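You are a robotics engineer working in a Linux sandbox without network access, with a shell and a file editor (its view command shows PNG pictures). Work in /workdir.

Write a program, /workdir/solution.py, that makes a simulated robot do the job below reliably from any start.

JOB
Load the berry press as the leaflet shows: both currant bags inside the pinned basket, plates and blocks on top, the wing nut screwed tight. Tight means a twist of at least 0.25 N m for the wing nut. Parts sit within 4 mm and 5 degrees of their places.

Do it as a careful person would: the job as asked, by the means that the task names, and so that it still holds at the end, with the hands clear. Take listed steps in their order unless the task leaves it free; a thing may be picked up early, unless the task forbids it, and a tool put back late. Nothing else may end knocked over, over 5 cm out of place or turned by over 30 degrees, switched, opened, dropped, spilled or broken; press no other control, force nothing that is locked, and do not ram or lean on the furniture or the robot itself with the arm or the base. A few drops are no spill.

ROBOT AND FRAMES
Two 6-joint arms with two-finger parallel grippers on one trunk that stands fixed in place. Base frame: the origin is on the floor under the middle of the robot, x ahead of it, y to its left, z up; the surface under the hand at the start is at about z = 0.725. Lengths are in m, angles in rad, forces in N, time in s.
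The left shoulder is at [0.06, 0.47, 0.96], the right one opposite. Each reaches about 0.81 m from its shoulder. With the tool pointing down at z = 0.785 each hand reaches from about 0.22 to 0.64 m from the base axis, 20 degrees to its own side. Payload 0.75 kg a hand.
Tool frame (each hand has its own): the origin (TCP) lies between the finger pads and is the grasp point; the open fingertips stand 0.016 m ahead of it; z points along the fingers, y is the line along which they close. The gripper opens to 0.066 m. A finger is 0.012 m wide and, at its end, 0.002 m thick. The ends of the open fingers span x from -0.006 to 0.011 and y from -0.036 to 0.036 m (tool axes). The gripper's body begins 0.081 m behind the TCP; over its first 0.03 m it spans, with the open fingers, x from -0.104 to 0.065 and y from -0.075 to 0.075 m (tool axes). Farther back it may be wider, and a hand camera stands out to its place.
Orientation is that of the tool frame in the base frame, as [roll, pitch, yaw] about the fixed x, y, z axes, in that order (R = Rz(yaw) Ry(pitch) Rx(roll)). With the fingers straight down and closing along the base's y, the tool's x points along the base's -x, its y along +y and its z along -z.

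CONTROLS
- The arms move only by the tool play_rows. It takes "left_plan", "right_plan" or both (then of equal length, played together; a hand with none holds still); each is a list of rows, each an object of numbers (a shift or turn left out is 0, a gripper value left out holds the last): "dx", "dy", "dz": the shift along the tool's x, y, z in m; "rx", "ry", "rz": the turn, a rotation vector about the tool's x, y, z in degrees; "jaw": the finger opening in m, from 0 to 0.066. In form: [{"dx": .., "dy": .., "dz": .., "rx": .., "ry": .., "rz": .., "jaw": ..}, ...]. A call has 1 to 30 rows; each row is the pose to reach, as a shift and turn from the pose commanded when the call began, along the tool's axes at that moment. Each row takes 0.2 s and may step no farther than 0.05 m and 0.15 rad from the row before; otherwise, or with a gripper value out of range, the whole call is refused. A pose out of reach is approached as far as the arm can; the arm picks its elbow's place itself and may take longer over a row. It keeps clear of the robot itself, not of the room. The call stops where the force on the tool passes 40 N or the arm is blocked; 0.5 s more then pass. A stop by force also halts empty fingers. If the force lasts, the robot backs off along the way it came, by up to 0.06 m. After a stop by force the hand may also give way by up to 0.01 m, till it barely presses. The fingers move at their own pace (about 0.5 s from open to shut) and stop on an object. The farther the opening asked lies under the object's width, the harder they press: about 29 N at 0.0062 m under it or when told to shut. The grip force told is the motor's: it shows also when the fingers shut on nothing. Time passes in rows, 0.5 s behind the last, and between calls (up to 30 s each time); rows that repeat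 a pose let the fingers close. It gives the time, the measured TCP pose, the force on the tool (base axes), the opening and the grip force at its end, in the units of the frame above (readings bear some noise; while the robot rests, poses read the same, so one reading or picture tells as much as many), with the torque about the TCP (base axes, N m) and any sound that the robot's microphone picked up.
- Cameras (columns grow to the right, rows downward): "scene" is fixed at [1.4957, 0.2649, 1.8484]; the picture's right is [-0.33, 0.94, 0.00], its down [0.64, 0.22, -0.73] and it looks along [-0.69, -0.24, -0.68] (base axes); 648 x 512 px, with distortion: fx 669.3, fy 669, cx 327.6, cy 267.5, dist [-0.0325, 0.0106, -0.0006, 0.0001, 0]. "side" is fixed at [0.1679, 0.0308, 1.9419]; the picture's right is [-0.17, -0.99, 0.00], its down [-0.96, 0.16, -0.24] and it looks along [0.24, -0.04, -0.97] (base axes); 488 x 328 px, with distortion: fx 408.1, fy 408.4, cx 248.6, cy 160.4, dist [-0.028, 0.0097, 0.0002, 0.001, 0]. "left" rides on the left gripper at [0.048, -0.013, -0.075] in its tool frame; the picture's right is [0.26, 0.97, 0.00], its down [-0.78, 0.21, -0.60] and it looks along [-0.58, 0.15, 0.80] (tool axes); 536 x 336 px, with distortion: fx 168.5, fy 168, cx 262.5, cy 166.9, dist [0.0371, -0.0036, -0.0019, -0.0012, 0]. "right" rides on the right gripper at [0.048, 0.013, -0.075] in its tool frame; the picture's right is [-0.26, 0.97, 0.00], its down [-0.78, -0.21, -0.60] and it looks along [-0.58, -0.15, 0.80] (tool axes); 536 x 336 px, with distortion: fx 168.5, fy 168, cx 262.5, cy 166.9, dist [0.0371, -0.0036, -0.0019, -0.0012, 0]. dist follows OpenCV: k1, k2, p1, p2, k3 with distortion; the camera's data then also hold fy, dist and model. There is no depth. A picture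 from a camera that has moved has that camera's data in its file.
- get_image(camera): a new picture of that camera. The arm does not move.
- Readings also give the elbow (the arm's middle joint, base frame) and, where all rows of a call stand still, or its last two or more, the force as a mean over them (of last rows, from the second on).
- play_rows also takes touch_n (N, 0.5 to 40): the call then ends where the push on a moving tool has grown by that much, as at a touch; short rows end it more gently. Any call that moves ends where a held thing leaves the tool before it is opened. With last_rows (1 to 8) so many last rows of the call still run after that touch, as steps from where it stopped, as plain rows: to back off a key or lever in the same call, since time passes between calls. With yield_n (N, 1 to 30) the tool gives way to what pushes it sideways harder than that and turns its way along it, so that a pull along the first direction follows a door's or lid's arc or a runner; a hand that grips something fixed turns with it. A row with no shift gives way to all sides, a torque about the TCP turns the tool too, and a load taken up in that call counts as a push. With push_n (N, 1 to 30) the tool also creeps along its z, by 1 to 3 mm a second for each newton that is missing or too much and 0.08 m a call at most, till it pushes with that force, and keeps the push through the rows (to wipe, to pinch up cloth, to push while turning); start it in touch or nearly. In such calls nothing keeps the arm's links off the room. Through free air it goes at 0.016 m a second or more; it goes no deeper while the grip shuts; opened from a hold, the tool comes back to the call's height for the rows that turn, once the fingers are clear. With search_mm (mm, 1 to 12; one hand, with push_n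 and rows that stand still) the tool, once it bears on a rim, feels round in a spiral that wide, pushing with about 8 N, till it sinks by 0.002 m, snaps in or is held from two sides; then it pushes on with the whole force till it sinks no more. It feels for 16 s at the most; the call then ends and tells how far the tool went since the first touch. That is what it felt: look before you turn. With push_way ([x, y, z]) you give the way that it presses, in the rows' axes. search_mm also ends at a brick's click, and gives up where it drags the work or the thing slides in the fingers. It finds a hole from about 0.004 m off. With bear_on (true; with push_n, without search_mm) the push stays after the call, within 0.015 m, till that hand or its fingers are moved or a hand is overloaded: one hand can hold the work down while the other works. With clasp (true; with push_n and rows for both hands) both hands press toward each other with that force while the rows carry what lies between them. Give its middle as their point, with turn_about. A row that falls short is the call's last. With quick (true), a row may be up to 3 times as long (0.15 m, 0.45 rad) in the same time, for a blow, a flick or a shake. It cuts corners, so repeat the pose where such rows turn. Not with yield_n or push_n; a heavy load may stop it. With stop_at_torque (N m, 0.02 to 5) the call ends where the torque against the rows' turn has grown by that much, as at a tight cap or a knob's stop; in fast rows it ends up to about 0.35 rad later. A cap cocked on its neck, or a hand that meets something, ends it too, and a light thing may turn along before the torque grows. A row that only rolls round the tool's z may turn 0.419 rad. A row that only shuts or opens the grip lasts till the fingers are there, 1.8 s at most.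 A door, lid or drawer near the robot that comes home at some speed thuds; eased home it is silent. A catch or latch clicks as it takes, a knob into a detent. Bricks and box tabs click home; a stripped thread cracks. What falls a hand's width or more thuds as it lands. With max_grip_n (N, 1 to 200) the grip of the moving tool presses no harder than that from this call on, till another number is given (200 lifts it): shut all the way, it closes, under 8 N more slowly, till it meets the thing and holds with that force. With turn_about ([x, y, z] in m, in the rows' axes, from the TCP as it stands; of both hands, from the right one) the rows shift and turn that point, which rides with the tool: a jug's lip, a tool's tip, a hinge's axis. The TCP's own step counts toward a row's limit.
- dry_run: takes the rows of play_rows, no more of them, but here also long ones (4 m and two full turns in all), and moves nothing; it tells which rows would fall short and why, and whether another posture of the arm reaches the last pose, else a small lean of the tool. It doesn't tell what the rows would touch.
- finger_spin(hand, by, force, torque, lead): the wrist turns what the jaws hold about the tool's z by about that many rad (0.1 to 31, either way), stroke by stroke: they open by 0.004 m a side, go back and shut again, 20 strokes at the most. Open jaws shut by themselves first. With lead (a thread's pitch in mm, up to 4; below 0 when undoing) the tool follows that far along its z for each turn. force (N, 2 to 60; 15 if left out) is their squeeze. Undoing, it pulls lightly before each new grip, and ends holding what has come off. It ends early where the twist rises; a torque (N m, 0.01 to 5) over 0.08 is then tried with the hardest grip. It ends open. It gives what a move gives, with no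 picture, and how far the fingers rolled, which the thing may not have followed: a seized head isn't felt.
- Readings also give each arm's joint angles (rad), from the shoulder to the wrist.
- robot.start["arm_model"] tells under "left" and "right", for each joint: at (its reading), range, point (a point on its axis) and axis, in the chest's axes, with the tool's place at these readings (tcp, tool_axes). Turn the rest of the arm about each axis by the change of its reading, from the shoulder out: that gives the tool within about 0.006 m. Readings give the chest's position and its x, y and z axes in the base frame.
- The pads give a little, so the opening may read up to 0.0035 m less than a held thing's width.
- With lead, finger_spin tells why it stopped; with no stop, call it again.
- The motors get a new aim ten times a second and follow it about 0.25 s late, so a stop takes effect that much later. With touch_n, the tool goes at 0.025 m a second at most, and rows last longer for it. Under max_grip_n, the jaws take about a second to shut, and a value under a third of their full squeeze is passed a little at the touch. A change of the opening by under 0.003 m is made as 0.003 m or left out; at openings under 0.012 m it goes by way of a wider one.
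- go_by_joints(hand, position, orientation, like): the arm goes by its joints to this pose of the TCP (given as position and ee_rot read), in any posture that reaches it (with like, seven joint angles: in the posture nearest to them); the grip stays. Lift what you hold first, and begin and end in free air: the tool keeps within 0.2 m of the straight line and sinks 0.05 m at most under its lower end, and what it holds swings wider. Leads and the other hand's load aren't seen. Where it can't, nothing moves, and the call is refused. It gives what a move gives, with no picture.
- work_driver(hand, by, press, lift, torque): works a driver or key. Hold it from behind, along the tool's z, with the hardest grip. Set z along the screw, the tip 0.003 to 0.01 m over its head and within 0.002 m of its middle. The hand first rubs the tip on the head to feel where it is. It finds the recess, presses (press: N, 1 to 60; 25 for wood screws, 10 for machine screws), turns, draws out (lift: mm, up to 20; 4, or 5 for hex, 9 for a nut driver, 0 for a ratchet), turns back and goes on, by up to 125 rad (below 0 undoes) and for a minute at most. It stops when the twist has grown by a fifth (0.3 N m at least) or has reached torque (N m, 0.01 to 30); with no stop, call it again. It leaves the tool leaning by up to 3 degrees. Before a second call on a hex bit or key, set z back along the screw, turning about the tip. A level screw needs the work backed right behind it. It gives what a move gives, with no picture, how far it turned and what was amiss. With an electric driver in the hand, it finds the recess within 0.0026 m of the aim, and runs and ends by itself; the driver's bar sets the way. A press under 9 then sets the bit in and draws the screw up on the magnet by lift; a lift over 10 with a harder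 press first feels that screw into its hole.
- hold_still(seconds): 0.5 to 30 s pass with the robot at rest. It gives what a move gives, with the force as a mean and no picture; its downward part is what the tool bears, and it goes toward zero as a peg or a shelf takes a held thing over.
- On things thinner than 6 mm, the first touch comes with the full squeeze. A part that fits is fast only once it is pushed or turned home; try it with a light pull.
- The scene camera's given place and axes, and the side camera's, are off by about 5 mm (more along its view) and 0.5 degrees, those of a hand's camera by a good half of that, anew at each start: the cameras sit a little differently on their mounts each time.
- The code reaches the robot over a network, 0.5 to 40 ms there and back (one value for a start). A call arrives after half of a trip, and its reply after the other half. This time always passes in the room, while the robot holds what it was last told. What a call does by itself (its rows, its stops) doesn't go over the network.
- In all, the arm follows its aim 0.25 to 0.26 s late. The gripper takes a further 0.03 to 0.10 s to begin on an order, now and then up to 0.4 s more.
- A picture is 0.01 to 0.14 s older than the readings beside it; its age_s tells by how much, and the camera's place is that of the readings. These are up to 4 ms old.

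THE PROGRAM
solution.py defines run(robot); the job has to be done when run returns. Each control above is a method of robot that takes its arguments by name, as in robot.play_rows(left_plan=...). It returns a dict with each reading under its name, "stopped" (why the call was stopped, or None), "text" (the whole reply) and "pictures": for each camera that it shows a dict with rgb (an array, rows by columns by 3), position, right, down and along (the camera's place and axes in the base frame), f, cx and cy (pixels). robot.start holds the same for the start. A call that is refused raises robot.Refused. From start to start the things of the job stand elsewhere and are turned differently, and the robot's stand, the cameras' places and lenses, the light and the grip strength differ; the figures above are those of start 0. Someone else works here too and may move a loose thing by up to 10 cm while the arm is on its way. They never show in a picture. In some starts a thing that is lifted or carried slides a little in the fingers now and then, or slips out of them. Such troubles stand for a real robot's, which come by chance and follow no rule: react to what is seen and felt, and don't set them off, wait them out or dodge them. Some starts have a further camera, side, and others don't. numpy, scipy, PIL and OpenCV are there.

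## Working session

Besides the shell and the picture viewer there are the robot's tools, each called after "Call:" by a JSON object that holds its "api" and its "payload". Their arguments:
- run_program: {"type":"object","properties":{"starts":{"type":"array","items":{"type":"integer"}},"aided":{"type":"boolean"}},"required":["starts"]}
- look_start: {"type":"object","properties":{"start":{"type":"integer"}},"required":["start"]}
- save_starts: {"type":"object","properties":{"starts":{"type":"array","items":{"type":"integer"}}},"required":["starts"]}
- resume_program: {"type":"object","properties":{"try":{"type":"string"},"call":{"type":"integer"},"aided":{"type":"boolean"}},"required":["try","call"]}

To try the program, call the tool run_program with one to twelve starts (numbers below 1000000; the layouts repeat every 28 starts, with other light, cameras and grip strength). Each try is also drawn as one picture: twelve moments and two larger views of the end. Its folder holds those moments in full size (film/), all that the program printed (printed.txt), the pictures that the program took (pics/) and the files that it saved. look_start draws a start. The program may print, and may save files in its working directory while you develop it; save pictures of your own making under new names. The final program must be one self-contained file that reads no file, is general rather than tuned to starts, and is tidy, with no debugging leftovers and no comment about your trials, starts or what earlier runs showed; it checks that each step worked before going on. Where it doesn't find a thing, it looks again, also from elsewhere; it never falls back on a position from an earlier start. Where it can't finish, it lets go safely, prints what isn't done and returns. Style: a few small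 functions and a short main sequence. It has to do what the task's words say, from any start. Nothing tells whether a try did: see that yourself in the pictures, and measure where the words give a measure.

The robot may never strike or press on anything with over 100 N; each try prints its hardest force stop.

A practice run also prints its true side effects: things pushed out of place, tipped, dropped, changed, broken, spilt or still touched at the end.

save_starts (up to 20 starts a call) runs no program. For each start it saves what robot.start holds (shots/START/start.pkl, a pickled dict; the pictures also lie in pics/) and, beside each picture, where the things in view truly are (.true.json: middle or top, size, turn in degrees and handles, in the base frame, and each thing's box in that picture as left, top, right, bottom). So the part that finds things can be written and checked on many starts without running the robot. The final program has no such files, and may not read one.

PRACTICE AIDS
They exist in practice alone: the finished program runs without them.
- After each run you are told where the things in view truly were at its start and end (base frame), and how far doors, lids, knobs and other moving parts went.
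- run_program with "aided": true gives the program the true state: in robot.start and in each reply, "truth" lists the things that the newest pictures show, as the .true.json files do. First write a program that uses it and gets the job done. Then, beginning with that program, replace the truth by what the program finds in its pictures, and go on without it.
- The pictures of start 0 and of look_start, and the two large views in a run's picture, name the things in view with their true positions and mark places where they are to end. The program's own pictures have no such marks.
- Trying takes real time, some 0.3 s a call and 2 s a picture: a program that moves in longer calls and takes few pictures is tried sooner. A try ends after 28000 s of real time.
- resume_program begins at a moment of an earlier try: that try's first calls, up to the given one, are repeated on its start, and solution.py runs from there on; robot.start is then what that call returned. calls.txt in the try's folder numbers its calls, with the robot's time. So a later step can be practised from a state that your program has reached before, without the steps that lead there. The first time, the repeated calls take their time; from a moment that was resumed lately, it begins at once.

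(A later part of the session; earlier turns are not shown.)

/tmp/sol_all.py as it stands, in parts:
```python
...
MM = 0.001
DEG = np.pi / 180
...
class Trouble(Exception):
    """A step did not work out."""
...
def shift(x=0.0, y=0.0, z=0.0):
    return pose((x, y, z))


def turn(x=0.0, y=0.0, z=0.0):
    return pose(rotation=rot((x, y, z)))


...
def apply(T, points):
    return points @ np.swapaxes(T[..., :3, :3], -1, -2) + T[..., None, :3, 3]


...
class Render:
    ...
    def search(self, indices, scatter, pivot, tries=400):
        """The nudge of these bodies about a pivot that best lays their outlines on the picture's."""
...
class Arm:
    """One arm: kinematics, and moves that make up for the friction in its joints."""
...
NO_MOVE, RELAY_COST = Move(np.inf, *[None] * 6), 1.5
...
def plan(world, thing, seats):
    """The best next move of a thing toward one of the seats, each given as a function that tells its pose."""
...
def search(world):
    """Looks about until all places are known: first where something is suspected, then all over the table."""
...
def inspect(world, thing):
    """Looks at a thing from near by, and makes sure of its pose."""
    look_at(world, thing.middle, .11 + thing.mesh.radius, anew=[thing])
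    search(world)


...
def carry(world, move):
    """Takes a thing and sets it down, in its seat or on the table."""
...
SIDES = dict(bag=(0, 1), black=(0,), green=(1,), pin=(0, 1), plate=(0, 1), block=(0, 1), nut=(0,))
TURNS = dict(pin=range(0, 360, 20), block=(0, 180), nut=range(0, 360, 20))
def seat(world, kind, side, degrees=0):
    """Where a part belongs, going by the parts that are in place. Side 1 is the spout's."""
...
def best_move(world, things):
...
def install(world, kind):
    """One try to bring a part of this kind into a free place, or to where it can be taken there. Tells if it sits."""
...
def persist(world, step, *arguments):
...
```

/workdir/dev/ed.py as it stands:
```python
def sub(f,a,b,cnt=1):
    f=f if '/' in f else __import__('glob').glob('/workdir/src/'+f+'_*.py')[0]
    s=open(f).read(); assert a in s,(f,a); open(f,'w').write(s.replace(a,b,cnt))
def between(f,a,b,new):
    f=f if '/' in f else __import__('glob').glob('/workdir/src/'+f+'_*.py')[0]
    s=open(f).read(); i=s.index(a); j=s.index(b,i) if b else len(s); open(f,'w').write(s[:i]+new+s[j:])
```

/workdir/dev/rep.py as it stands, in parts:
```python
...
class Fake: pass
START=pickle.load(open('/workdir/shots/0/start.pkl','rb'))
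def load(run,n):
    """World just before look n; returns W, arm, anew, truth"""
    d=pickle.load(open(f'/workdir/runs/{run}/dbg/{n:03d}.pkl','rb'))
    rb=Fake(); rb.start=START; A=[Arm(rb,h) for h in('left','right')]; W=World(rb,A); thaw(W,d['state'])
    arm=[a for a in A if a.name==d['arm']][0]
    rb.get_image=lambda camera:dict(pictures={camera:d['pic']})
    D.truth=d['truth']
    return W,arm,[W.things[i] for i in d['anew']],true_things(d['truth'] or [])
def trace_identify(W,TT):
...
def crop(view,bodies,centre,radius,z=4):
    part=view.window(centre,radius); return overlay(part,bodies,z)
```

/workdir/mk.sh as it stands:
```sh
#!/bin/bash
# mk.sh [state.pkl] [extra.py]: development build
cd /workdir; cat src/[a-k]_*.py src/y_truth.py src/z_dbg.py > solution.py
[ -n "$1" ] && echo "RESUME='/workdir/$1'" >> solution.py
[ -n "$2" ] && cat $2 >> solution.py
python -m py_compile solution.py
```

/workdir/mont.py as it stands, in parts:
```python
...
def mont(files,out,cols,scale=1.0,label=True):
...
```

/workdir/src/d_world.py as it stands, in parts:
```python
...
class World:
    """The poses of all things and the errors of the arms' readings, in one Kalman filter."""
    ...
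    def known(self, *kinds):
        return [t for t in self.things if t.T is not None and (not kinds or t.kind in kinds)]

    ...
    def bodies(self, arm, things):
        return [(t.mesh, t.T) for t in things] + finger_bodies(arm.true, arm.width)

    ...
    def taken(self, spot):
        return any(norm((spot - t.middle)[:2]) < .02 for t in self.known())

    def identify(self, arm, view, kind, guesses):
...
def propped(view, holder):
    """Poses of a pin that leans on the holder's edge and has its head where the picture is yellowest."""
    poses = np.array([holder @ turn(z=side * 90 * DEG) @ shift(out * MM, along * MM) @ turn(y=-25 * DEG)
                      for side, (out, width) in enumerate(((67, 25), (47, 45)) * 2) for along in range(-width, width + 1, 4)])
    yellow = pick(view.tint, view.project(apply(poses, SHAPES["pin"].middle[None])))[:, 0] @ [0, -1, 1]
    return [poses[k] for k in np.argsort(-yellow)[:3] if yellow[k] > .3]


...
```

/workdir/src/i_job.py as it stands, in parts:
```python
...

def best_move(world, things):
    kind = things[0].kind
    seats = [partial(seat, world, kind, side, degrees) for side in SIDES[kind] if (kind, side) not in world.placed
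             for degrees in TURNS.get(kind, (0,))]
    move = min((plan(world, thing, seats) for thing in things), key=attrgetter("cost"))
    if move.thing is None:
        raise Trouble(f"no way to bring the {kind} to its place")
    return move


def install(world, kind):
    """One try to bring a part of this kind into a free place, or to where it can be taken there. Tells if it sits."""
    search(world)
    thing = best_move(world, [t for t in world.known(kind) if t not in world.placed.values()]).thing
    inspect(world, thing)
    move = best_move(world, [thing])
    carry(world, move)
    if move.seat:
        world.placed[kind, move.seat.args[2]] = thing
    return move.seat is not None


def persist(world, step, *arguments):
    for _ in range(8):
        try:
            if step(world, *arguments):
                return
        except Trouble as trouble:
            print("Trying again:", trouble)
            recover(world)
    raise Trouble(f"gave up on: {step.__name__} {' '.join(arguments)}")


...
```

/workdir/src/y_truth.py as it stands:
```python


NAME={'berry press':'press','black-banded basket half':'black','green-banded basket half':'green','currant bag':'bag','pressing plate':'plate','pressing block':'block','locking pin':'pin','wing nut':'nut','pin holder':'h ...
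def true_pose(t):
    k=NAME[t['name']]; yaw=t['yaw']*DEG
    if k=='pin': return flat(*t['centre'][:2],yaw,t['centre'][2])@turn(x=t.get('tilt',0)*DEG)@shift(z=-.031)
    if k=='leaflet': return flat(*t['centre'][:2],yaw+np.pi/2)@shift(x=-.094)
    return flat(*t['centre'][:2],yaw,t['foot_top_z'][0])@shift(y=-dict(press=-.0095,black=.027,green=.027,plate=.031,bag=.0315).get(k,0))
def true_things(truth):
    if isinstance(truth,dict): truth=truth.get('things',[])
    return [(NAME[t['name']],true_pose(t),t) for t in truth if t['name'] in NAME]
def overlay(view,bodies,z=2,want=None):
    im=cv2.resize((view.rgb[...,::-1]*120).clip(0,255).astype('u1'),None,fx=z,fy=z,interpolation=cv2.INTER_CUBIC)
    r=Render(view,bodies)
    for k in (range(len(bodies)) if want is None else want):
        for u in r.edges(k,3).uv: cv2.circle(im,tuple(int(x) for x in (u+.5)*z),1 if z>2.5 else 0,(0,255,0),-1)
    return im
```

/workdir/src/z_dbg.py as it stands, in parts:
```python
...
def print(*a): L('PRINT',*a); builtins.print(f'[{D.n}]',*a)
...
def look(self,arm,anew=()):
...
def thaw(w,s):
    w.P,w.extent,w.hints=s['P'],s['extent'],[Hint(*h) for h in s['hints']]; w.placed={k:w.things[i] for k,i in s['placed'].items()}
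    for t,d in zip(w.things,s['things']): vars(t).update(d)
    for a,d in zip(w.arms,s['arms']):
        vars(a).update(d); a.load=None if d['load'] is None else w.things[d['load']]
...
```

```bash
cd /workdir; cut -c1-190 runs/016_start21/log.txt | sed -n 14,150p
```

```text
 14 c31 109s r [ 567 -187  285] w66.0 bag:0.63 blo:0.70
 15 c34 117s l [257  96 251] w66.0 pre:0.61 bla:0.51 pin:0.69
survey press(-5.4 -0.8 -0.0 0.0 0.0 2.4) black(-3.6 -1.8 -0.0 0.0 -0.0 0.0) green(-4.7 -2.3 0.0 0.1 -0.0 -0.1) bag(-5.0 -0.2 0.0 0.0 -0.0 -0.2) bag(-5.4 -0.9 0.0 -0.0 -0.0 -0.3) holder(-4.7 
>> fetch_press c34 
 16 c37 130s r [364 -38 284] w66.0 pre:0.61 gre:0.55 bag:0.61 pla:0.59
>> install c37 bag | last 
 17 c39 139s r [ 548 -386  199] w66.0 bag:0.56
>> take c39 bag right cost 2.2 seat (1, 0) contact [-24.    28.38  55.  ] toolz [0.49, 0.1, -0.87] spare 0.016 rough False
 18 c42 144s r [ 539 -366  117] w59.0 bag:0.56 blo:0.75
 19 c44 146s r [ 538 -365   84] w59.0 bag:0.52
 20 c48 149s r [ 539 -361   87] w41.6 *bag:0.46 hand (-0.4 -0.8 0.5 -0.0 0.4 -0.1)
>> lower c48 
 21 c52 159s r [357 -70 186] w41.6 pre:0.61 *bag:0.39 hand (-0.2 -0.6 0.5 -0.3 0.8 -0.3) goal (-17.1 -6.1 86.1 -1.2 0.1 1.3)
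 22 c54 162s r [359 -67 188] w41.6 pre:0.61 *bag:0.37 hand (-0.2 -0.5 0.5 -0.3 1.0 -0.4) goal (-15.4 -3.0 87.7 -0.5 0.0 0.2)
 23 c56 165s r [372 -65 124] w41.6 pre:0.57 *bag:0.41 hand (-0.4 -0.5 0.0 -0.2 0.8 -0.3) goal (-1.8 -1.4 24.8 0.1 -0.3 -0.5)
 24 c58 168s r [373 -65 109] w41.6 pre:0.51 *bag:0.38 hand (-0.3 -0.5 -0.2 -0.2 0.9 -0.3) goal (-1.1 -1.4 9.4 -0.2 -0.0 -0.1)
 25 c60 170s r [374 -64 109] w41.6 pre:0.51 *bag:0.38 hand (-0.2 -0.5 -0.3 -0.1 1.0 -0.3) goal (-0.2 -0.7 10.1 -0.1 -0.2 0.1)
 26 c62 173s r [375 -64 103] w41.6 pre:0.51 *bag:0.41 hand (-0.1 -0.5 -0.4 -0.1 1.0 -0.2) goal (0.5 -0.1 3.9 -0.2 -0.0 0.2)
 27 c64 176s r [375 -63 100] w41.6 pre:0.51 *bag:0.38 hand (-0.0 -0.5 -0.5 -0.1 1.1 -0.2) goal (1.1 0.1 1.4 0.1 -0.1 -0.3)
>> let_go c64 
 28 c67 179s r [376 -64 151] w63.6 pre:0.57 bag:0.51
>> install c67 bag | last bag1:(-1.0 0.4 -0.4 -0.2 -0.7 1.1)est(0.7 1.6 34.4 1.2 -0.3 179.9)
 29 c70 189s r [ 358 -338  213] w63.6 bag:0.53 pla:0.72 pla:0.65 blo:0.75
>> take c70 bag right cost 3.7 seat None contact [ 0. 31. 55.] toolz [0.0, 0.0, -1.0] spare 0.016 rough False
 30 c72 195s r [ 351 -339  116] w58.6 bag:0.67
 31 c74 198s r [ 351 -339   85] w58.6 bag:0.58
 32 c78 202s r [ 352 -339   99] w44.5 *bag:0.52 hand (-1.2 -1.4 1.9 1.0 -1.0 -0.1)
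>> lower c78 
 33 c80 207s r [ 321 -334  100] w44.5 *bag:0.53 hand (-1.6 -1.4 2.2 1.1 -1.3 -0.1) goal (1.6 0.9 32.2 -0.0 -0.6 -0.3)
 34 c82 209s r [ 321 -335   77] w44.5 *bag:0.58 hand (-1.9 -1.9 2.7 1.5 -1.5 -0.0) goal (1.2 -0.4 8.7 -0.3 -0.1 -0.5)
 35 c84 212s r [ 321 -335   67] w44.5 *bag:0.58 hand (-2.2 -2.3 2.9 1.8 -1.7 0.0) goal (1.5 -0.3 -1.1 -0.5 -0.2 -0.5)
>> let_go c84 
 36 c87 214s r [ 323 -334  118] w65.6 bag:0.67 blo:0.74
>> install c87 bag | last bag1:(-0.8 0.3 -0.5 -0.2 -0.8 1.3)est(0.6 1.6 34.5 1.3 -0.3 179.7)
 37 c89 220s r [ 332 -329  209] w65.6 bag:0.68 pla:0.69 pla:0.66 blo:0.75
>> take c89 bag right cost 2.7 seat (0, 0) contact [18.   29.53 55.  ] toolz [-0.42, 0.07, -0.91] spare 0.016 rough False
 38 c91 227s r [ 305 -318  117] w58.6 bag:0.46
 39 c93 228s r [ 304 -315   84] w58.6 bag:0.46
 40 c97 232s r [ 306 -317   96] w42.8 *bag:0.47 hand (-0.3 -1.4 -0.3 0.7 -0.3 0.0)
>> lower c97 
 41 c100 241s r [446 -56 183] w42.8 pre:0.50 bag:0.55 *bag:0.46 hand (-0.1 -1.6 -0.6 0.8 -0.3 0.0) goal (15.0 -4.1 84.1 -0.7 0.4 -0.2)
 42 c102 243s r [433 -54 121] w42.8 pre:0.39 bag:0.35 *bag:0.41 hand (0.1 -1.6 -0.8 0.9 -0.1 0.1) goal (2.2 -3.0 21.6 -0.7 0.1 -0.4)
 43 c104 246s r [431 -52 121] w42.8 pre:0.40 bag:0.34 *bag:0.44 hand (0.3 -1.6 -0.9 0.9 -0.0 0.3) goal (-0.2 -0.9 22.2 -0.2 0.3 0.1)
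 44 c106 248s r [433 -52 124] w42.8 pre:0.41 bag:0.31 *bag:0.41 hand (0.3 -1.6 -1.0 0.9 -0.0 0.3) goal (2.0 -0.7 24.6 -0.4 0.1 0.1)
 45 c108 250s r [431 -52 108] w42.8 pre:0.38 bag:0.31 *bag:0.46 hand (0.3 -1.7 -0.9 1.0 -0.1 0.3) goal (-0.8 -1.1 9.0 -0.0 0.2 0.1)
 46 c110 252s r [433 -52 109] w42.8 pre:0.37 bag:0.31 *bag:0.40 hand (0.2 -1.7 -0.9 1.0 -0.1 0.4) goal (2.5 -0.9 9.9 -0.1 -0.2 -0.4)
 47 c112 254s r [432 -52 109] w42.8 pre:0.39 bag:0.32 *bag:0.40 hand (0.4 -1.5 -1.0 0.9 0.0 0.4) goal (0.7 -0.8 10.5 -0.2 0.0 -0.2)
 48 c114 257s r [432 -52 102] w42.8 pre:0.35 bag:0.26 *bag:0.37 hand (0.4 -1.5 -1.0 1.0 0.0 0.4) goal (1.0 -0.6 2.6 -0.1 -0.1 0.1)
 49 c116 259s r [433 -50 101] w42.8 pre:0.36 bag:0.26 *bag:0.39 hand (0.2 -1.7 -0.9 1.0 -0.1 0.4) goal (2.3 1.5 1.6 0.4 -0.4 -0.1)
>> let_go c116 
 50 c119 263s r [433 -51 140] w50.8 pre:0.43 bag:0.30 bag:0.46
>> install c119 black | last bag0:(1.5 -1.8 -0.2 2.4 -0.2 179.3)est(-0.7 1.8 34.2 0.1 1.5 -0.3)
 51 c122 273s l [248 194 260] w66.0 bla:0.50 gre:0.53 hol:0.65 pin:0.67
>> take c122 black left cost 0.4 seat (0, 0) contact [-15.99  58.87  86.  ] toolz [0.33, 0.09, -0.94] spare 0.016 rough False
 52 c124 277s l [214 169 147] w24.1 bla:0.61
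 53 c126 279s l [213 169 113] w24.1 bla:0.56
 54 c130 283s l [212 170 118] w8.3 *bla:0.61 hand (-0.3 1.2 -0.4 -0.8 0.2 0.7)
>> lower c130 
 55 c134 294s l [461  -7 229] w8.3 pre:0.45 *bla:0.54 bag:0.62 blo:0.73 hand (-0.1 1.2 -0.3 -0.9 0.3 0.7) goal (2.8 3.3 100.0 0.0 0.5 -0.1)
 56 c136 296s l [458  -8 200] w8.3 pre:0.43 *bla:0.53 bag:0.47 hand (-0.1 1.5 -0.3 -1.0 0.3 0.7) goal (-0.6 3.3 70.5 0.8 0.6 0.0)
 57 c138 299s l [457  -8 199] w8.3 pre:0.44 *bla:0.53 bag:0.43 hand (0.3 1.7 -0.3 -1.1 0.5 0.6) goal (-1.2 2.7 70.4 0.5 0.7 0.3)
 58 c140 301s l [457  -8 203] w8.3 pre:0.43 *bla:0.54 bag:0.43 hand (0.4 1.7 -0.4 -1.1 0.5 0.5) goal (-1.8 3.1 74.1 0.6 0.6 0.1)
 59 c142 304s l [458 -10 207] w8.3 pre:0.44 *bla:0.54 bag:0.48 hand (0.4 1.7 -0.4 -1.1 0.5 0.5) goal (0.6 0.4 77.5 0.1 0.1 -0.2)
 60 c144 307s l [458 -10 191] w8.3 pre:0.42 *bla:0.54 bag:0.38 hand (0.4 1.8 -0.4 -1.2 0.5 0.5) goal (0.7 0.4 61.8 0.0 0.1 -0.1)
 61 c146 309s l [458 -10 169] w8.3 pre:0.44 *bla:0.53 bag:0.66 hand (0.4 1.9 -0.5 -1.2 0.5 0.5) goal (-0.1 1.0 39.3 0.1 0.1 -0.2)
 62 c148 312s l [458 -11 148] w8.3 pre:0.42 *bla:0.55 bag:0.59 hand (0.4 1.9 -0.5 -1.2 0.5 0.4) goal (0.7 0.0 18.8 0.2 0.0 0.1)
 63 c150 315s l [458 -12 136] w8.3 pre:0.43 *bla:0.54 bag:0.54 hand (0.3 2.0 -0.6 -1.3 0.4 0.4) goal (0.9 -0.3 6.6 0.2 0.0 -0.0)
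 64 c152 318s l [458 -12 128] w8.3 pre:0.41 *bla:0.53 bag:0.57 hand (0.4 2.1 -0.7 -1.3 0.5 0.4) goal (0.7 -0.8 -0.8 -0.0 0.0 0.1)
>> let_go c152 
 65 c155 321s l [456 -13 173] w30.2 pre:0.45 bla:0.53 bag:0.39 pin:0.62
>> install c155 green | last black0:(-0.3 1.7 1.3 -0.2 -0.0 -0.3)est(0.7 0.8 32.7 0.2 0.0 0.3)
 66 c158 330s l [440 201 267] w66.0 gre:0.48 nut:0.63
>> take c158 green left cost 0.0 seat (1, 0) contact [ 0. 61. 86.] toolz [-0.09, 0.0, -1.0] spare 0.016 rough False
 67 c160 335s l [442 227 147] w24.2 gre:0.57 nut:0.65
 68 c162 336s l [440 228 117] w24.2 gre:0.55
 69 c166 340s l [442 225 125] w8.3 *gre:0.58 nut:0.60 hand (0.0 0.5 1.3 0.1 0.3 -1.3)
>> lower c166 
 70 c169 349s l [335 -35 236] w8.3 pre:0.44 *gre:0.51 bag:0.50 bag:0.38 hand (-0.6 -0.4 0.8 0.6 -0.0 -1.3) goal (-6.7 0.8 104.2 1.0 0.1 -0.5)
 71 c171 353s l [341 -36 211] w8.3 pre:0.39 *gre:0.48 bag:0.22 bag:0.35 hand (-0.7 -0.3 0.8 0.5 -0.1 -1.3) goal (-0.1 -1.7 79.6 -0.0 0.0 0.0)
 72 c173 356s l [341 -35 210] w8.3 pre:0.39 *gre:0.48 bag:0.23 bag:0.35 hand (-0.7 -0.3 0.7 0.5 -0.1 -1.3) goal (-0.4 -0.8 78.7 0.2 0.1 0.1)
 73 c175 358s l [342 -32 191] w8.3 pre:0.40 *gre:0.47 bag:0.22 bag:0.36 hand (-0.9 0.0 0.9 0.4 -0.1 -1.4) goal (-0.2 2.1 59.7 -0.1 0.1 -0.1)
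 74 c177 362s l [340 -32 169] w8.3 pre:0.41 *gre:0.49 bag:0.31 hand (-1.3 0.2 0.8 0.3 -0.3 -1.5) goal (-2.3 3.2 36.6 0.3 0.5 0.3)
 75 c179 365s l [340 -31 146] w8.3 pre:0.44 *gre:0.55 bag:0.41 hand (-1.9 0.3 0.7 0.3 -0.7 -1.5) goal (-3.2 4.8 13.5 1.0 0.8 0.1)
 76 c181 368s l [340 -33 131] w8.3 pre:0.45 *gre:0.46 bag:0.36 hand (-1.8 0.3 0.7 0.3 -0.7 -1.5) goal (-2.0 1.5 -0.1 0.3 0.2 -0.1)
 77 c183 371s l [341 -33 137] w8.3 pre:0.46 *gre:0.52 bag:0.41 hand (-1.8 0.2 0.8 0.3 -0.6 -1.5) goal (-0.9 1.2 5.1 0.1 0.1 -0.0)
 78 c185 374s l [342 -35 137] w8.3 pre:0.44 *gre:0.52 bag:0.41 hand (-1.7 0.1 0.8 0.3 -0.6 -1.6) goal (-0.2 -0.5 4.9 0.0 0.4 0.0)
 79 c187 377s l [341 -35 131] w8.3 pre:0.45 *gre:0.48 bag:0.35 hand (-1.8 0.2 0.8 0.3 -0.6 -1.7) goal (-0.5 -0.5 -0.4 -0.2 0.3 0.2)
>> let_go c187 
 80 c190 380s l [340 -35 182] w30.2 pre:0.39 gre:0.53 bag:0.53 pin:0.61
>> install c190 pin | last green1:(-1.0 -1.3 1.1 0.2 0.4 -0.1)est(1.3 -0.2 32.9 0.7 -0.3 -179.9)
 81 c193 389s l [344 122 172] w66.0 pin:0.70
>> take c193 pin left cost 3.1 seat None contact [ 0.  0. 51.] toolz [-0.0, -1.0, -0.0] spare 0.016 rough True
 82 c196 398s l [329 120  70] w32.0 pin:0.63
 83 c198 399s l [327 120  36] w32.0 pin:0.62
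 84 c202 403s l [330 118  52] w14.5 *pin:0.50 hand (0.8 0.7 0.6 1.4 -2.0 1.4)
>> lower c202 
 85 c206 412s l [445 123  47] w14.5 *pin:0.35 hand (-0.0 0.7 4.0 2.1 -4.7 2.1) goal (1.1 1.0 25.6 1.4 -2.3 -0.7)
 86 c208 414s l [442 124  24] w14.5 *pin:0.35 hand (0.0 0.7 4.1 2.2 -4.7 2.2) goal (-1.8 0.9 5.0 0.3 -0.0 -0.4)
 87 c210 417s l [443 123  18] w14.5 *pin:0.34 hand (0.1 0.7 4.0 2.4 -4.7 1.9) goal (-1.3 0.4 -0.0 -0.1 -0.0 -0.1)
>> let_go c210 
 88 c213 419s l [445 122  73] w36.5 pin:0.55
>> install c213 pin | last green1:(-1.9 -1.5 0.5 -0.1 0.8 -0.2)est(2.2 -0.0 33.5 1.2 0.1 -179.8)
 89 c215 426s l [450 119 171] w65.5 pin:0.65
>> take c215 pin left cost 1.3 seat (1, 80) contact [ 0.  0. 52.] toolz [-0.0, -0.8, -0.6] spare 0.016 rough False
 90 c217 431s l [445 126  63] w31.5 pin:0.53
 91 c219 433s l [446 125  32] w31.5 pin:0.47
 92 c223 436s l [450 123  45] w14.4 *pin:0.39 hand (-0.1 0.2 2.6 1.3 -0.3 0.9)
>> lower c223 
 93 c226 445s l [396  49 211] w14.3 *pin:0.52 hand (-0.2 0.6 1.6 1.3 0.0 1.0) goal (-2.4 1.9 57.1 0.5 -0.2 0.1)
 94 c228 448s l [399  48 212] w14.3 *pin:0.46 hand (0.2 0.7 1.0 1.2 0.4 1.0) goal (0.2 1.5 58.6 0.8 -0.4 0.1)
 95 c230 450s l [400  48 198] w14.3 *pin:0.47 hand (0.1 0.7 0.9 1.2 0.4 1.0) goal (0.8 0.8 44.3 0.1 0.4 0.3)
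 96 c232 452s l [399  48 196] w14.3 *pin:0.44 hand (0.1 0.8 0.8 1.3 0.4 1.0) goal (0.5 0.9 42.6 0.2 -0.0 -0.1)
 97 c234 455s l [398  47 186] w14.3 *pin:0.47 hand (-0.0 0.8 1.0 1.3 0.3 0.9) goal (-0.6 -0.3 32.6 -0.1 -0.1 0.0)
 98 c236 459s l [398  48 170] w14.3 *pin:0.44 hand (-0.2 0.9 1.1 1.2 -0.1 0.9) goal (-0.4 -0.1 17.1 -0.5 0.0 -0.1)
 99 c238 462s l [399  48 160] w14.3 *pin:0.42 hand (-0.3 0.8 1.2 1.3 -0.4 0.9) goal (0.5 -0.2 6.5 -0.5 0.1 -0.1)
100 c240 465s l [398  48 154] w14.3 *pin:0.49 hand (0.2 0.6 0.8 1.3 0.1 0.9) goal (-0.1 0.5 0.4 -0.1 -0.0 0.3)
>> let_go c240 
101 c243 468s l [397  47 206] w36.3 pin:0.63
>> install c243 pin | last pin1:(-1.5 -0.8 0.8 -0.1 0.5 13.3)est(-77.2 0.1 91.2 -0.3 -0.5 80.7)
PRINT Trying again: no way to bring the pin to its place
>> recover c243 
>> let_go c243 
>> install c245 pin | last pin1:(-1.5 -0.8 0.8 -0.1 0.5 13.3)est(-77.2 0.1 91.2 -0.3 -0.5 80.7)
PRINT Trying again: no way to bring the pin to its place
>> recover c245 
>> install c245 pin | last pin1:(-1.5 -0.8 0.8 -0.1 0.5 13.3)est(-77.2 0.1 91.2 -0.3 -0.5 80.7)
PRINT Trying again: no way to bring the pin to its place
>> recover c245 
>> install c245 pin | last pin1:(-1.5 -0.8 0.8 -0.1 0.5 13.3)est(-77.2 0.1 91.2 -0.3 -0.5 80.7)
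PRINT Trying again: no way to bring the pin to its place
>> recover c245 
>> install c245 pin | last pin1:(-1.5 -0.8 0.8 -0.1 0.5 13.3)est(-77.2 0.1 91.2 -0.3 -0.5 80.7)
PRINT Trying again: no way to bring the pin to its place
>> recover c245 
>> install c245 pin | last pin1:(-1.5 -0.8 0.8 -0.1 0.5 13.3)est(-77.2 0.1 91.2 -0.3 -0.5 80.7)
PRINT Trying again: no way to bring the pin to its place
>> recover c245 
```

View /workdir/runs/016_start21/film.png

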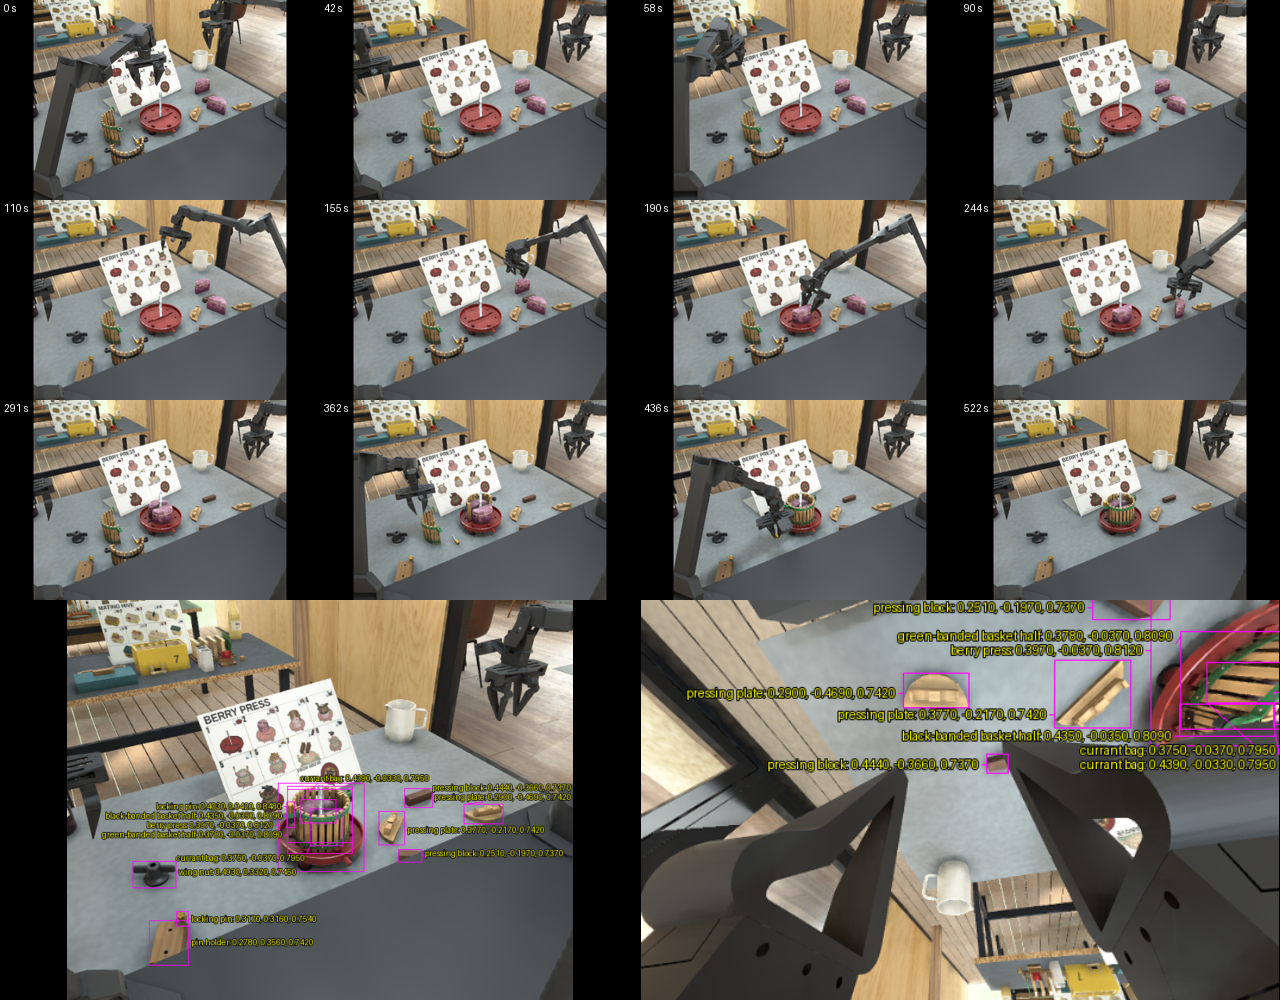

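```bash
cd /workdir; cat > /tmp/e.py <<'E'
from ed import *
sub('d','''shift(out * MM, along * MM) @ turn(y=-25 * DEG)
                      for side, (out, width) in enumerate(((67, 25), (47, 45)) * 2)''','''shift(along * MM, out * MM) @ turn(x=25 * DEG)
                      for side, (out, width) in enumerate(((47, 45), (67, 25)) * 2)''')
from rep import *
s=pickle.load(open('runs/016_start21/state_243.pkl','rb'))
for t in s['things']:
    if t['kind']=='pin' and t['loose']: t['T']=t['T']@turn(z=-90*DEG); print(t['T'])
pickle.dump(s,open('runs/016_start21/state_243b.pkl','wb'))
rb=Fake(); rb.start=START; A=[Arm(rb,h) for h in('left','right')]; W=World(rb,A); thaw(W,s)
m=best_move(W,[t for t in W.known('pin') if t.loose]); print(m.cost,m.arm.name,m.seat,m.where)
E
./py /tmp/e.py; ls runs/016_start21; sed -n 240,246p runs/016_start21/calls.txt | cut -c1-150
```

```text
[[-0.    0.98  0.18  0.31]
 [ 0.    0.18 -0.98  0.4 ]
 [-1.    0.   -0.    0.73]
 [ 0.    0.    0.    1.  ]]
calls.txt
dbg
film
film.png
log.txt
pics
printed.txt
solution.py
state_119.pkl
state_155.pkl
state_190.pkl
state_213.pkl
state_243.pkl
state_243b.pkl
state_245.pkl
state_34.pkl
state_37.pkl
state_67.pkl
state_87.pkl
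240 502.6 s get_image
241 504.6 s play_rows
242 506.3 s play_rows
243 506.4 s get_image
244 508.5 s play_rows
245 510.2 s play_rows
246 519.7 s play_rowsTraceback (most recent call last):
  File "/tmp/e.py", line 11, in <module>
    m=best_move(W,[t for t in W.known('pin') if t.loose]); print(m.cost,m.arm.name,m.seat,m.where)
  File "/tmp/sol_all.py", line 1285, in best_move
    raise Trouble(f"no way to bring the {kind} to its place")
lib.Trouble: no way to bring the pin to its place
```

```bash
cd /workdir; head -14 runs/016_start21/log.txt | cut -c1-150; cat > /tmp/t.py <<'E'
from rep import *
ims=[]
for n in (1,2,3,4):
    W,arm,anew,TT=load('016_start21',n); trace_identify(W,TT); print(n)
    v=W.look(arm,anew)
    for t in W.known('pin'):
      print('PIN',t.T[:3,3]*1000,t.T[:3,2].tolist(),t.fit); ims.append(crop(v,W.bodies(arm,W.known()),t.T[:3,3]+[0,0,.02],.06,4)[:400,:400])
mont(ims,'v/a.png',3)
E
./py /tmp/t.py | grep -v "id [^p]"
```

```text
  1 c4 14s l [479 109 291] w66.0 gre:0.51 nut:0.62
  2 c6 30s l [280  62 298] w66.0 gre:0.46 hol:0.65 pla:0.69
  3 c8 42s l [276 381 304] w66.0 hol:0.67 nut:0.64 pin:0.58
  4 c10 47s l [431 362 299] w66.0 gre:0.53 nut:0.65
  5 c12 52s l [569 379 299] w66.0 
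  6 c14 57s l [607 401 276] w66.0 
  7 c16 61s l [565 186 286] w66.0 nut:0.62
  8 c19 76s r [ 479 -111  295] w66.0 pre:0.47 bag:0.65 pla:0.61
  9 c21 88s r [280 -66 297] w66.0 pre:0.53 bag:0.68 blo:0.76 pin:0.64
 10 c23 95s r [ 280 -378  306] w66.0 bag:0.68 bag:0.71 pla:0.67 pla:0.64 blo:0.75 blo:0.74
 11 c25 99s r [ 429 -360  301] w66.0 bag:0.64 blo:0.70
 12 c27 103s r [ 570 -379  297] w66.0 bag:0.74
 13 c29 105s r [ 607 -401  275] w66.0 
 14 c31 109s r [ 567 -187  285] w66.0 bag:0.63 blo:0.70
1
   id plate [ 0.63 -0.01] 0.18 14 True near leaflet 92
   id plate [0.46 0.23] 0.21 647 True near green 40
   id pin [0.49 0.22] 0.19 3 True near green 54
   id pin [0.44 0.23] 0.18 17 True near green 30
   id pin [0.39 0.19] 0.23 15 True near green 55
   id pin [0.44 0.23] 0.19 15 True near green 30
2
   id press [ 0.41 -0.04] 0.6 2566 False near press 8
   id plate [0.28 0.36] 0.31 521 True near holder 4
   id plate [0.24 0.25] 0.27 596 True near black 60
   id plate [ 0.38 -0.23] 0.68 943 True near plate 13
   id pin [0.32 0.34] 0.4 30 True near pin 17
   id pin [0.31 0.34] 0.33 35 True near pin 21
   id pin [0.32 0.34] 0.41 33 True near pin 16
   id pin [0.23 0.26] 0.21 -10 True near black 75
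PIN [300.75 388.7  732.8 ] [0.27678152394166566, -0.9609328738286192, 6.123233995736766e-17] None
3
   id plate [0.27 0.21] 0.26 -111 True near black 31
   id pin [0.34 0.11] 0.61 74 True near pin 7
   id pin [0.25 0.22] 0.2 -15 True near black 35
   id pin [0.28 0.23] 0.19 5 True near black 51
   id pin [0.24 0.22] 0.22 -18 True near black 30
   id pin [0.31 0.32] 0.64 45 True near pin 11
PIN [300.75 388.7  732.8 ] [0.27678152394166566, -0.9609328738286192, 6.123233995736766e-17] None
PIN [386.74 109.76 732.8 ] [-0.9979658798146936, 0.06375031284895342, 1.836695203537699e-05] 0.5799655790622251
4
PIN [300.75 388.7  732.8 ] [0.27678152394166566, -0.9609328738286192, 6.123233995736766e-17] None
PIN [386.82 110.66 732.8 ] [-0.9979772779064949, 0.06357163242791457, 1.8242602341698325e-05] None
```

View /workdir/v/a.png

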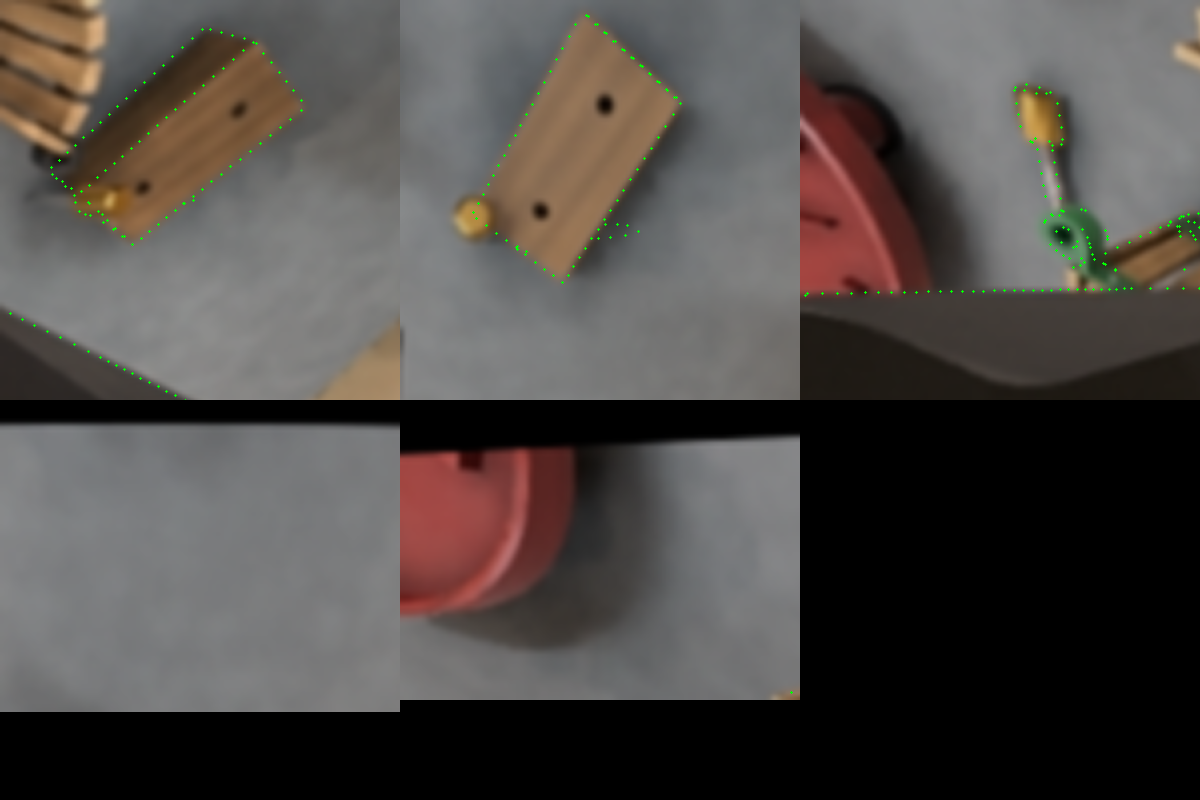

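```bash
cd /workdir; cat > /tmp/e.py <<'E'
from ed import *
sub('d','''        return any(norm((spot - t.middle)[:2]) < .02 for t in self.known())
''','''        """Whether a known thing is at this spot or covers it."""
        ways = [apply(t.T, t.mesh.cloud) - spot for t in self.known() if t.kind != "leaflet"]
        return (any(norm((spot - t.middle)[:2]) < .02 for t in self.known())
                or any(((norm(way[:, :2], axis=1) < .003) & (way[:, 2] > .01)).sum() for way in ways))
''')
between('i','def best_move(','def persist(','''def install(world, kind):
    """One try to bring a part of this kind into a free place, or to where it can be taken there. Tells if it sits."""
    search(world)
    seats = [partial(seat, world, kind, side, degrees) for side in SIDES[kind] if (kind, side) not in world.placed
             for degrees in TURNS.get(kind, (0,))]
    thing = min((t for t in world.known(kind) if t not in world.placed.values()), key=lambda t: plan(world, t, seats).cost)
    inspect(world, thing)
    move = plan(world, thing, seats)
    if move is NO_MOVE:
        raise Trouble(f"no way to bring the {kind} to its place")
    carry(world, move)
    if move.seat:
        world.placed[kind, move.seat.args[2]] = thing
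    return move.seat is not None


''')
sub('i','if move is NO_MOVE:','if move.thing is None:')
E
./py /tmp/e.py; ./mk.sh runs/016_start21/state_243.pkl
```

```text
(no output)
```

Call:
{"api": "resume_program", "payload": {"try": "016_start21", "call": 243, "aided": true}}

```text
start 21: the program ran to its end; ended at 1343 s after 522 calls; force stops 0; side effects: none; picture: runs/017_start21/film.png
truly, at the start (base frame, m): berry press middle [0.397, -0.037, 0.812], turned -88.0 degrees; black-banded basket half middle [0.25, 0.188, 0.775], turned 82.0 degrees; green-banded basket half middle [0.436, 0.196, 0.775], turned -9.0 degrees; currant bag middle [0.548, -0.389, 0.761], turned -88.0 degrees; pressing plate middle [0.377, -0.217, 0.742], turned -52.0 degrees; pressing block middle [0.251, -0.197, 0.737], turned 145.0 degrees; locking pin middle [0.359, 0.119, 0.733], turned -90.0 degrees; currant bag middle [0.353, -0.343, 0.761], turned -159.0 degrees; pressing plate middle [0.29, -0.469, 0.742], turned 75.0 degrees; pressing block middle [0.444, -0.366, 0.737], turned -180.0 degrees; locking pin middle [0.317, 0.316, 0.754], turned -155.0 degrees; wing nut middle [0.493, 0.332, 0.745], turned -118.0 degrees; leaflet middle [0.679, -0.08, 0.858], turned -80.0 degrees; pin holder middle [0.278, 0.356, 0.742], turned -23.0 degrees
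truly, at the end (base frame, m): berry press middle [0.397, -0.037, 0.812], turned -88.0 degrees; black-banded basket half middle [0.435, -0.034, 0.809], turned -88.0 degrees; green-banded basket half middle [0.377, -0.038, 0.809], turned 92.0 degrees; currant bag middle [0.374, -0.037, 0.795], turned 92.0 degrees; pressing plate middle [0.374, -0.038, 0.848], turned 92.0 degrees; pressing block middle [0.409, -0.057, 0.871], turned -85.0 degrees; locking pin middle [0.403, 0.041, 0.848], turned 6.0 degrees; currant bag middle [0.439, -0.033, 0.795], turned -87.0 degrees; pressing plate middle [0.437, -0.033, 0.848], turned -86.0 degrees; pressing block middle [0.407, -0.015, 0.871], turned 94.0 degrees; locking pin middle [0.409, -0.113, 0.848], turned 37.0 degrees; wing nut middle [0.407, -0.036, 0.913], turned -48.0 degrees; pin holder middle [0.278, 0.356, 0.742], turned -23.0 degrees
[162] Trying again: the plate does not go down into its place
[199] Trying again: the plate does not go down into its place
[267] Trying again: the plate does not go down into its place
```

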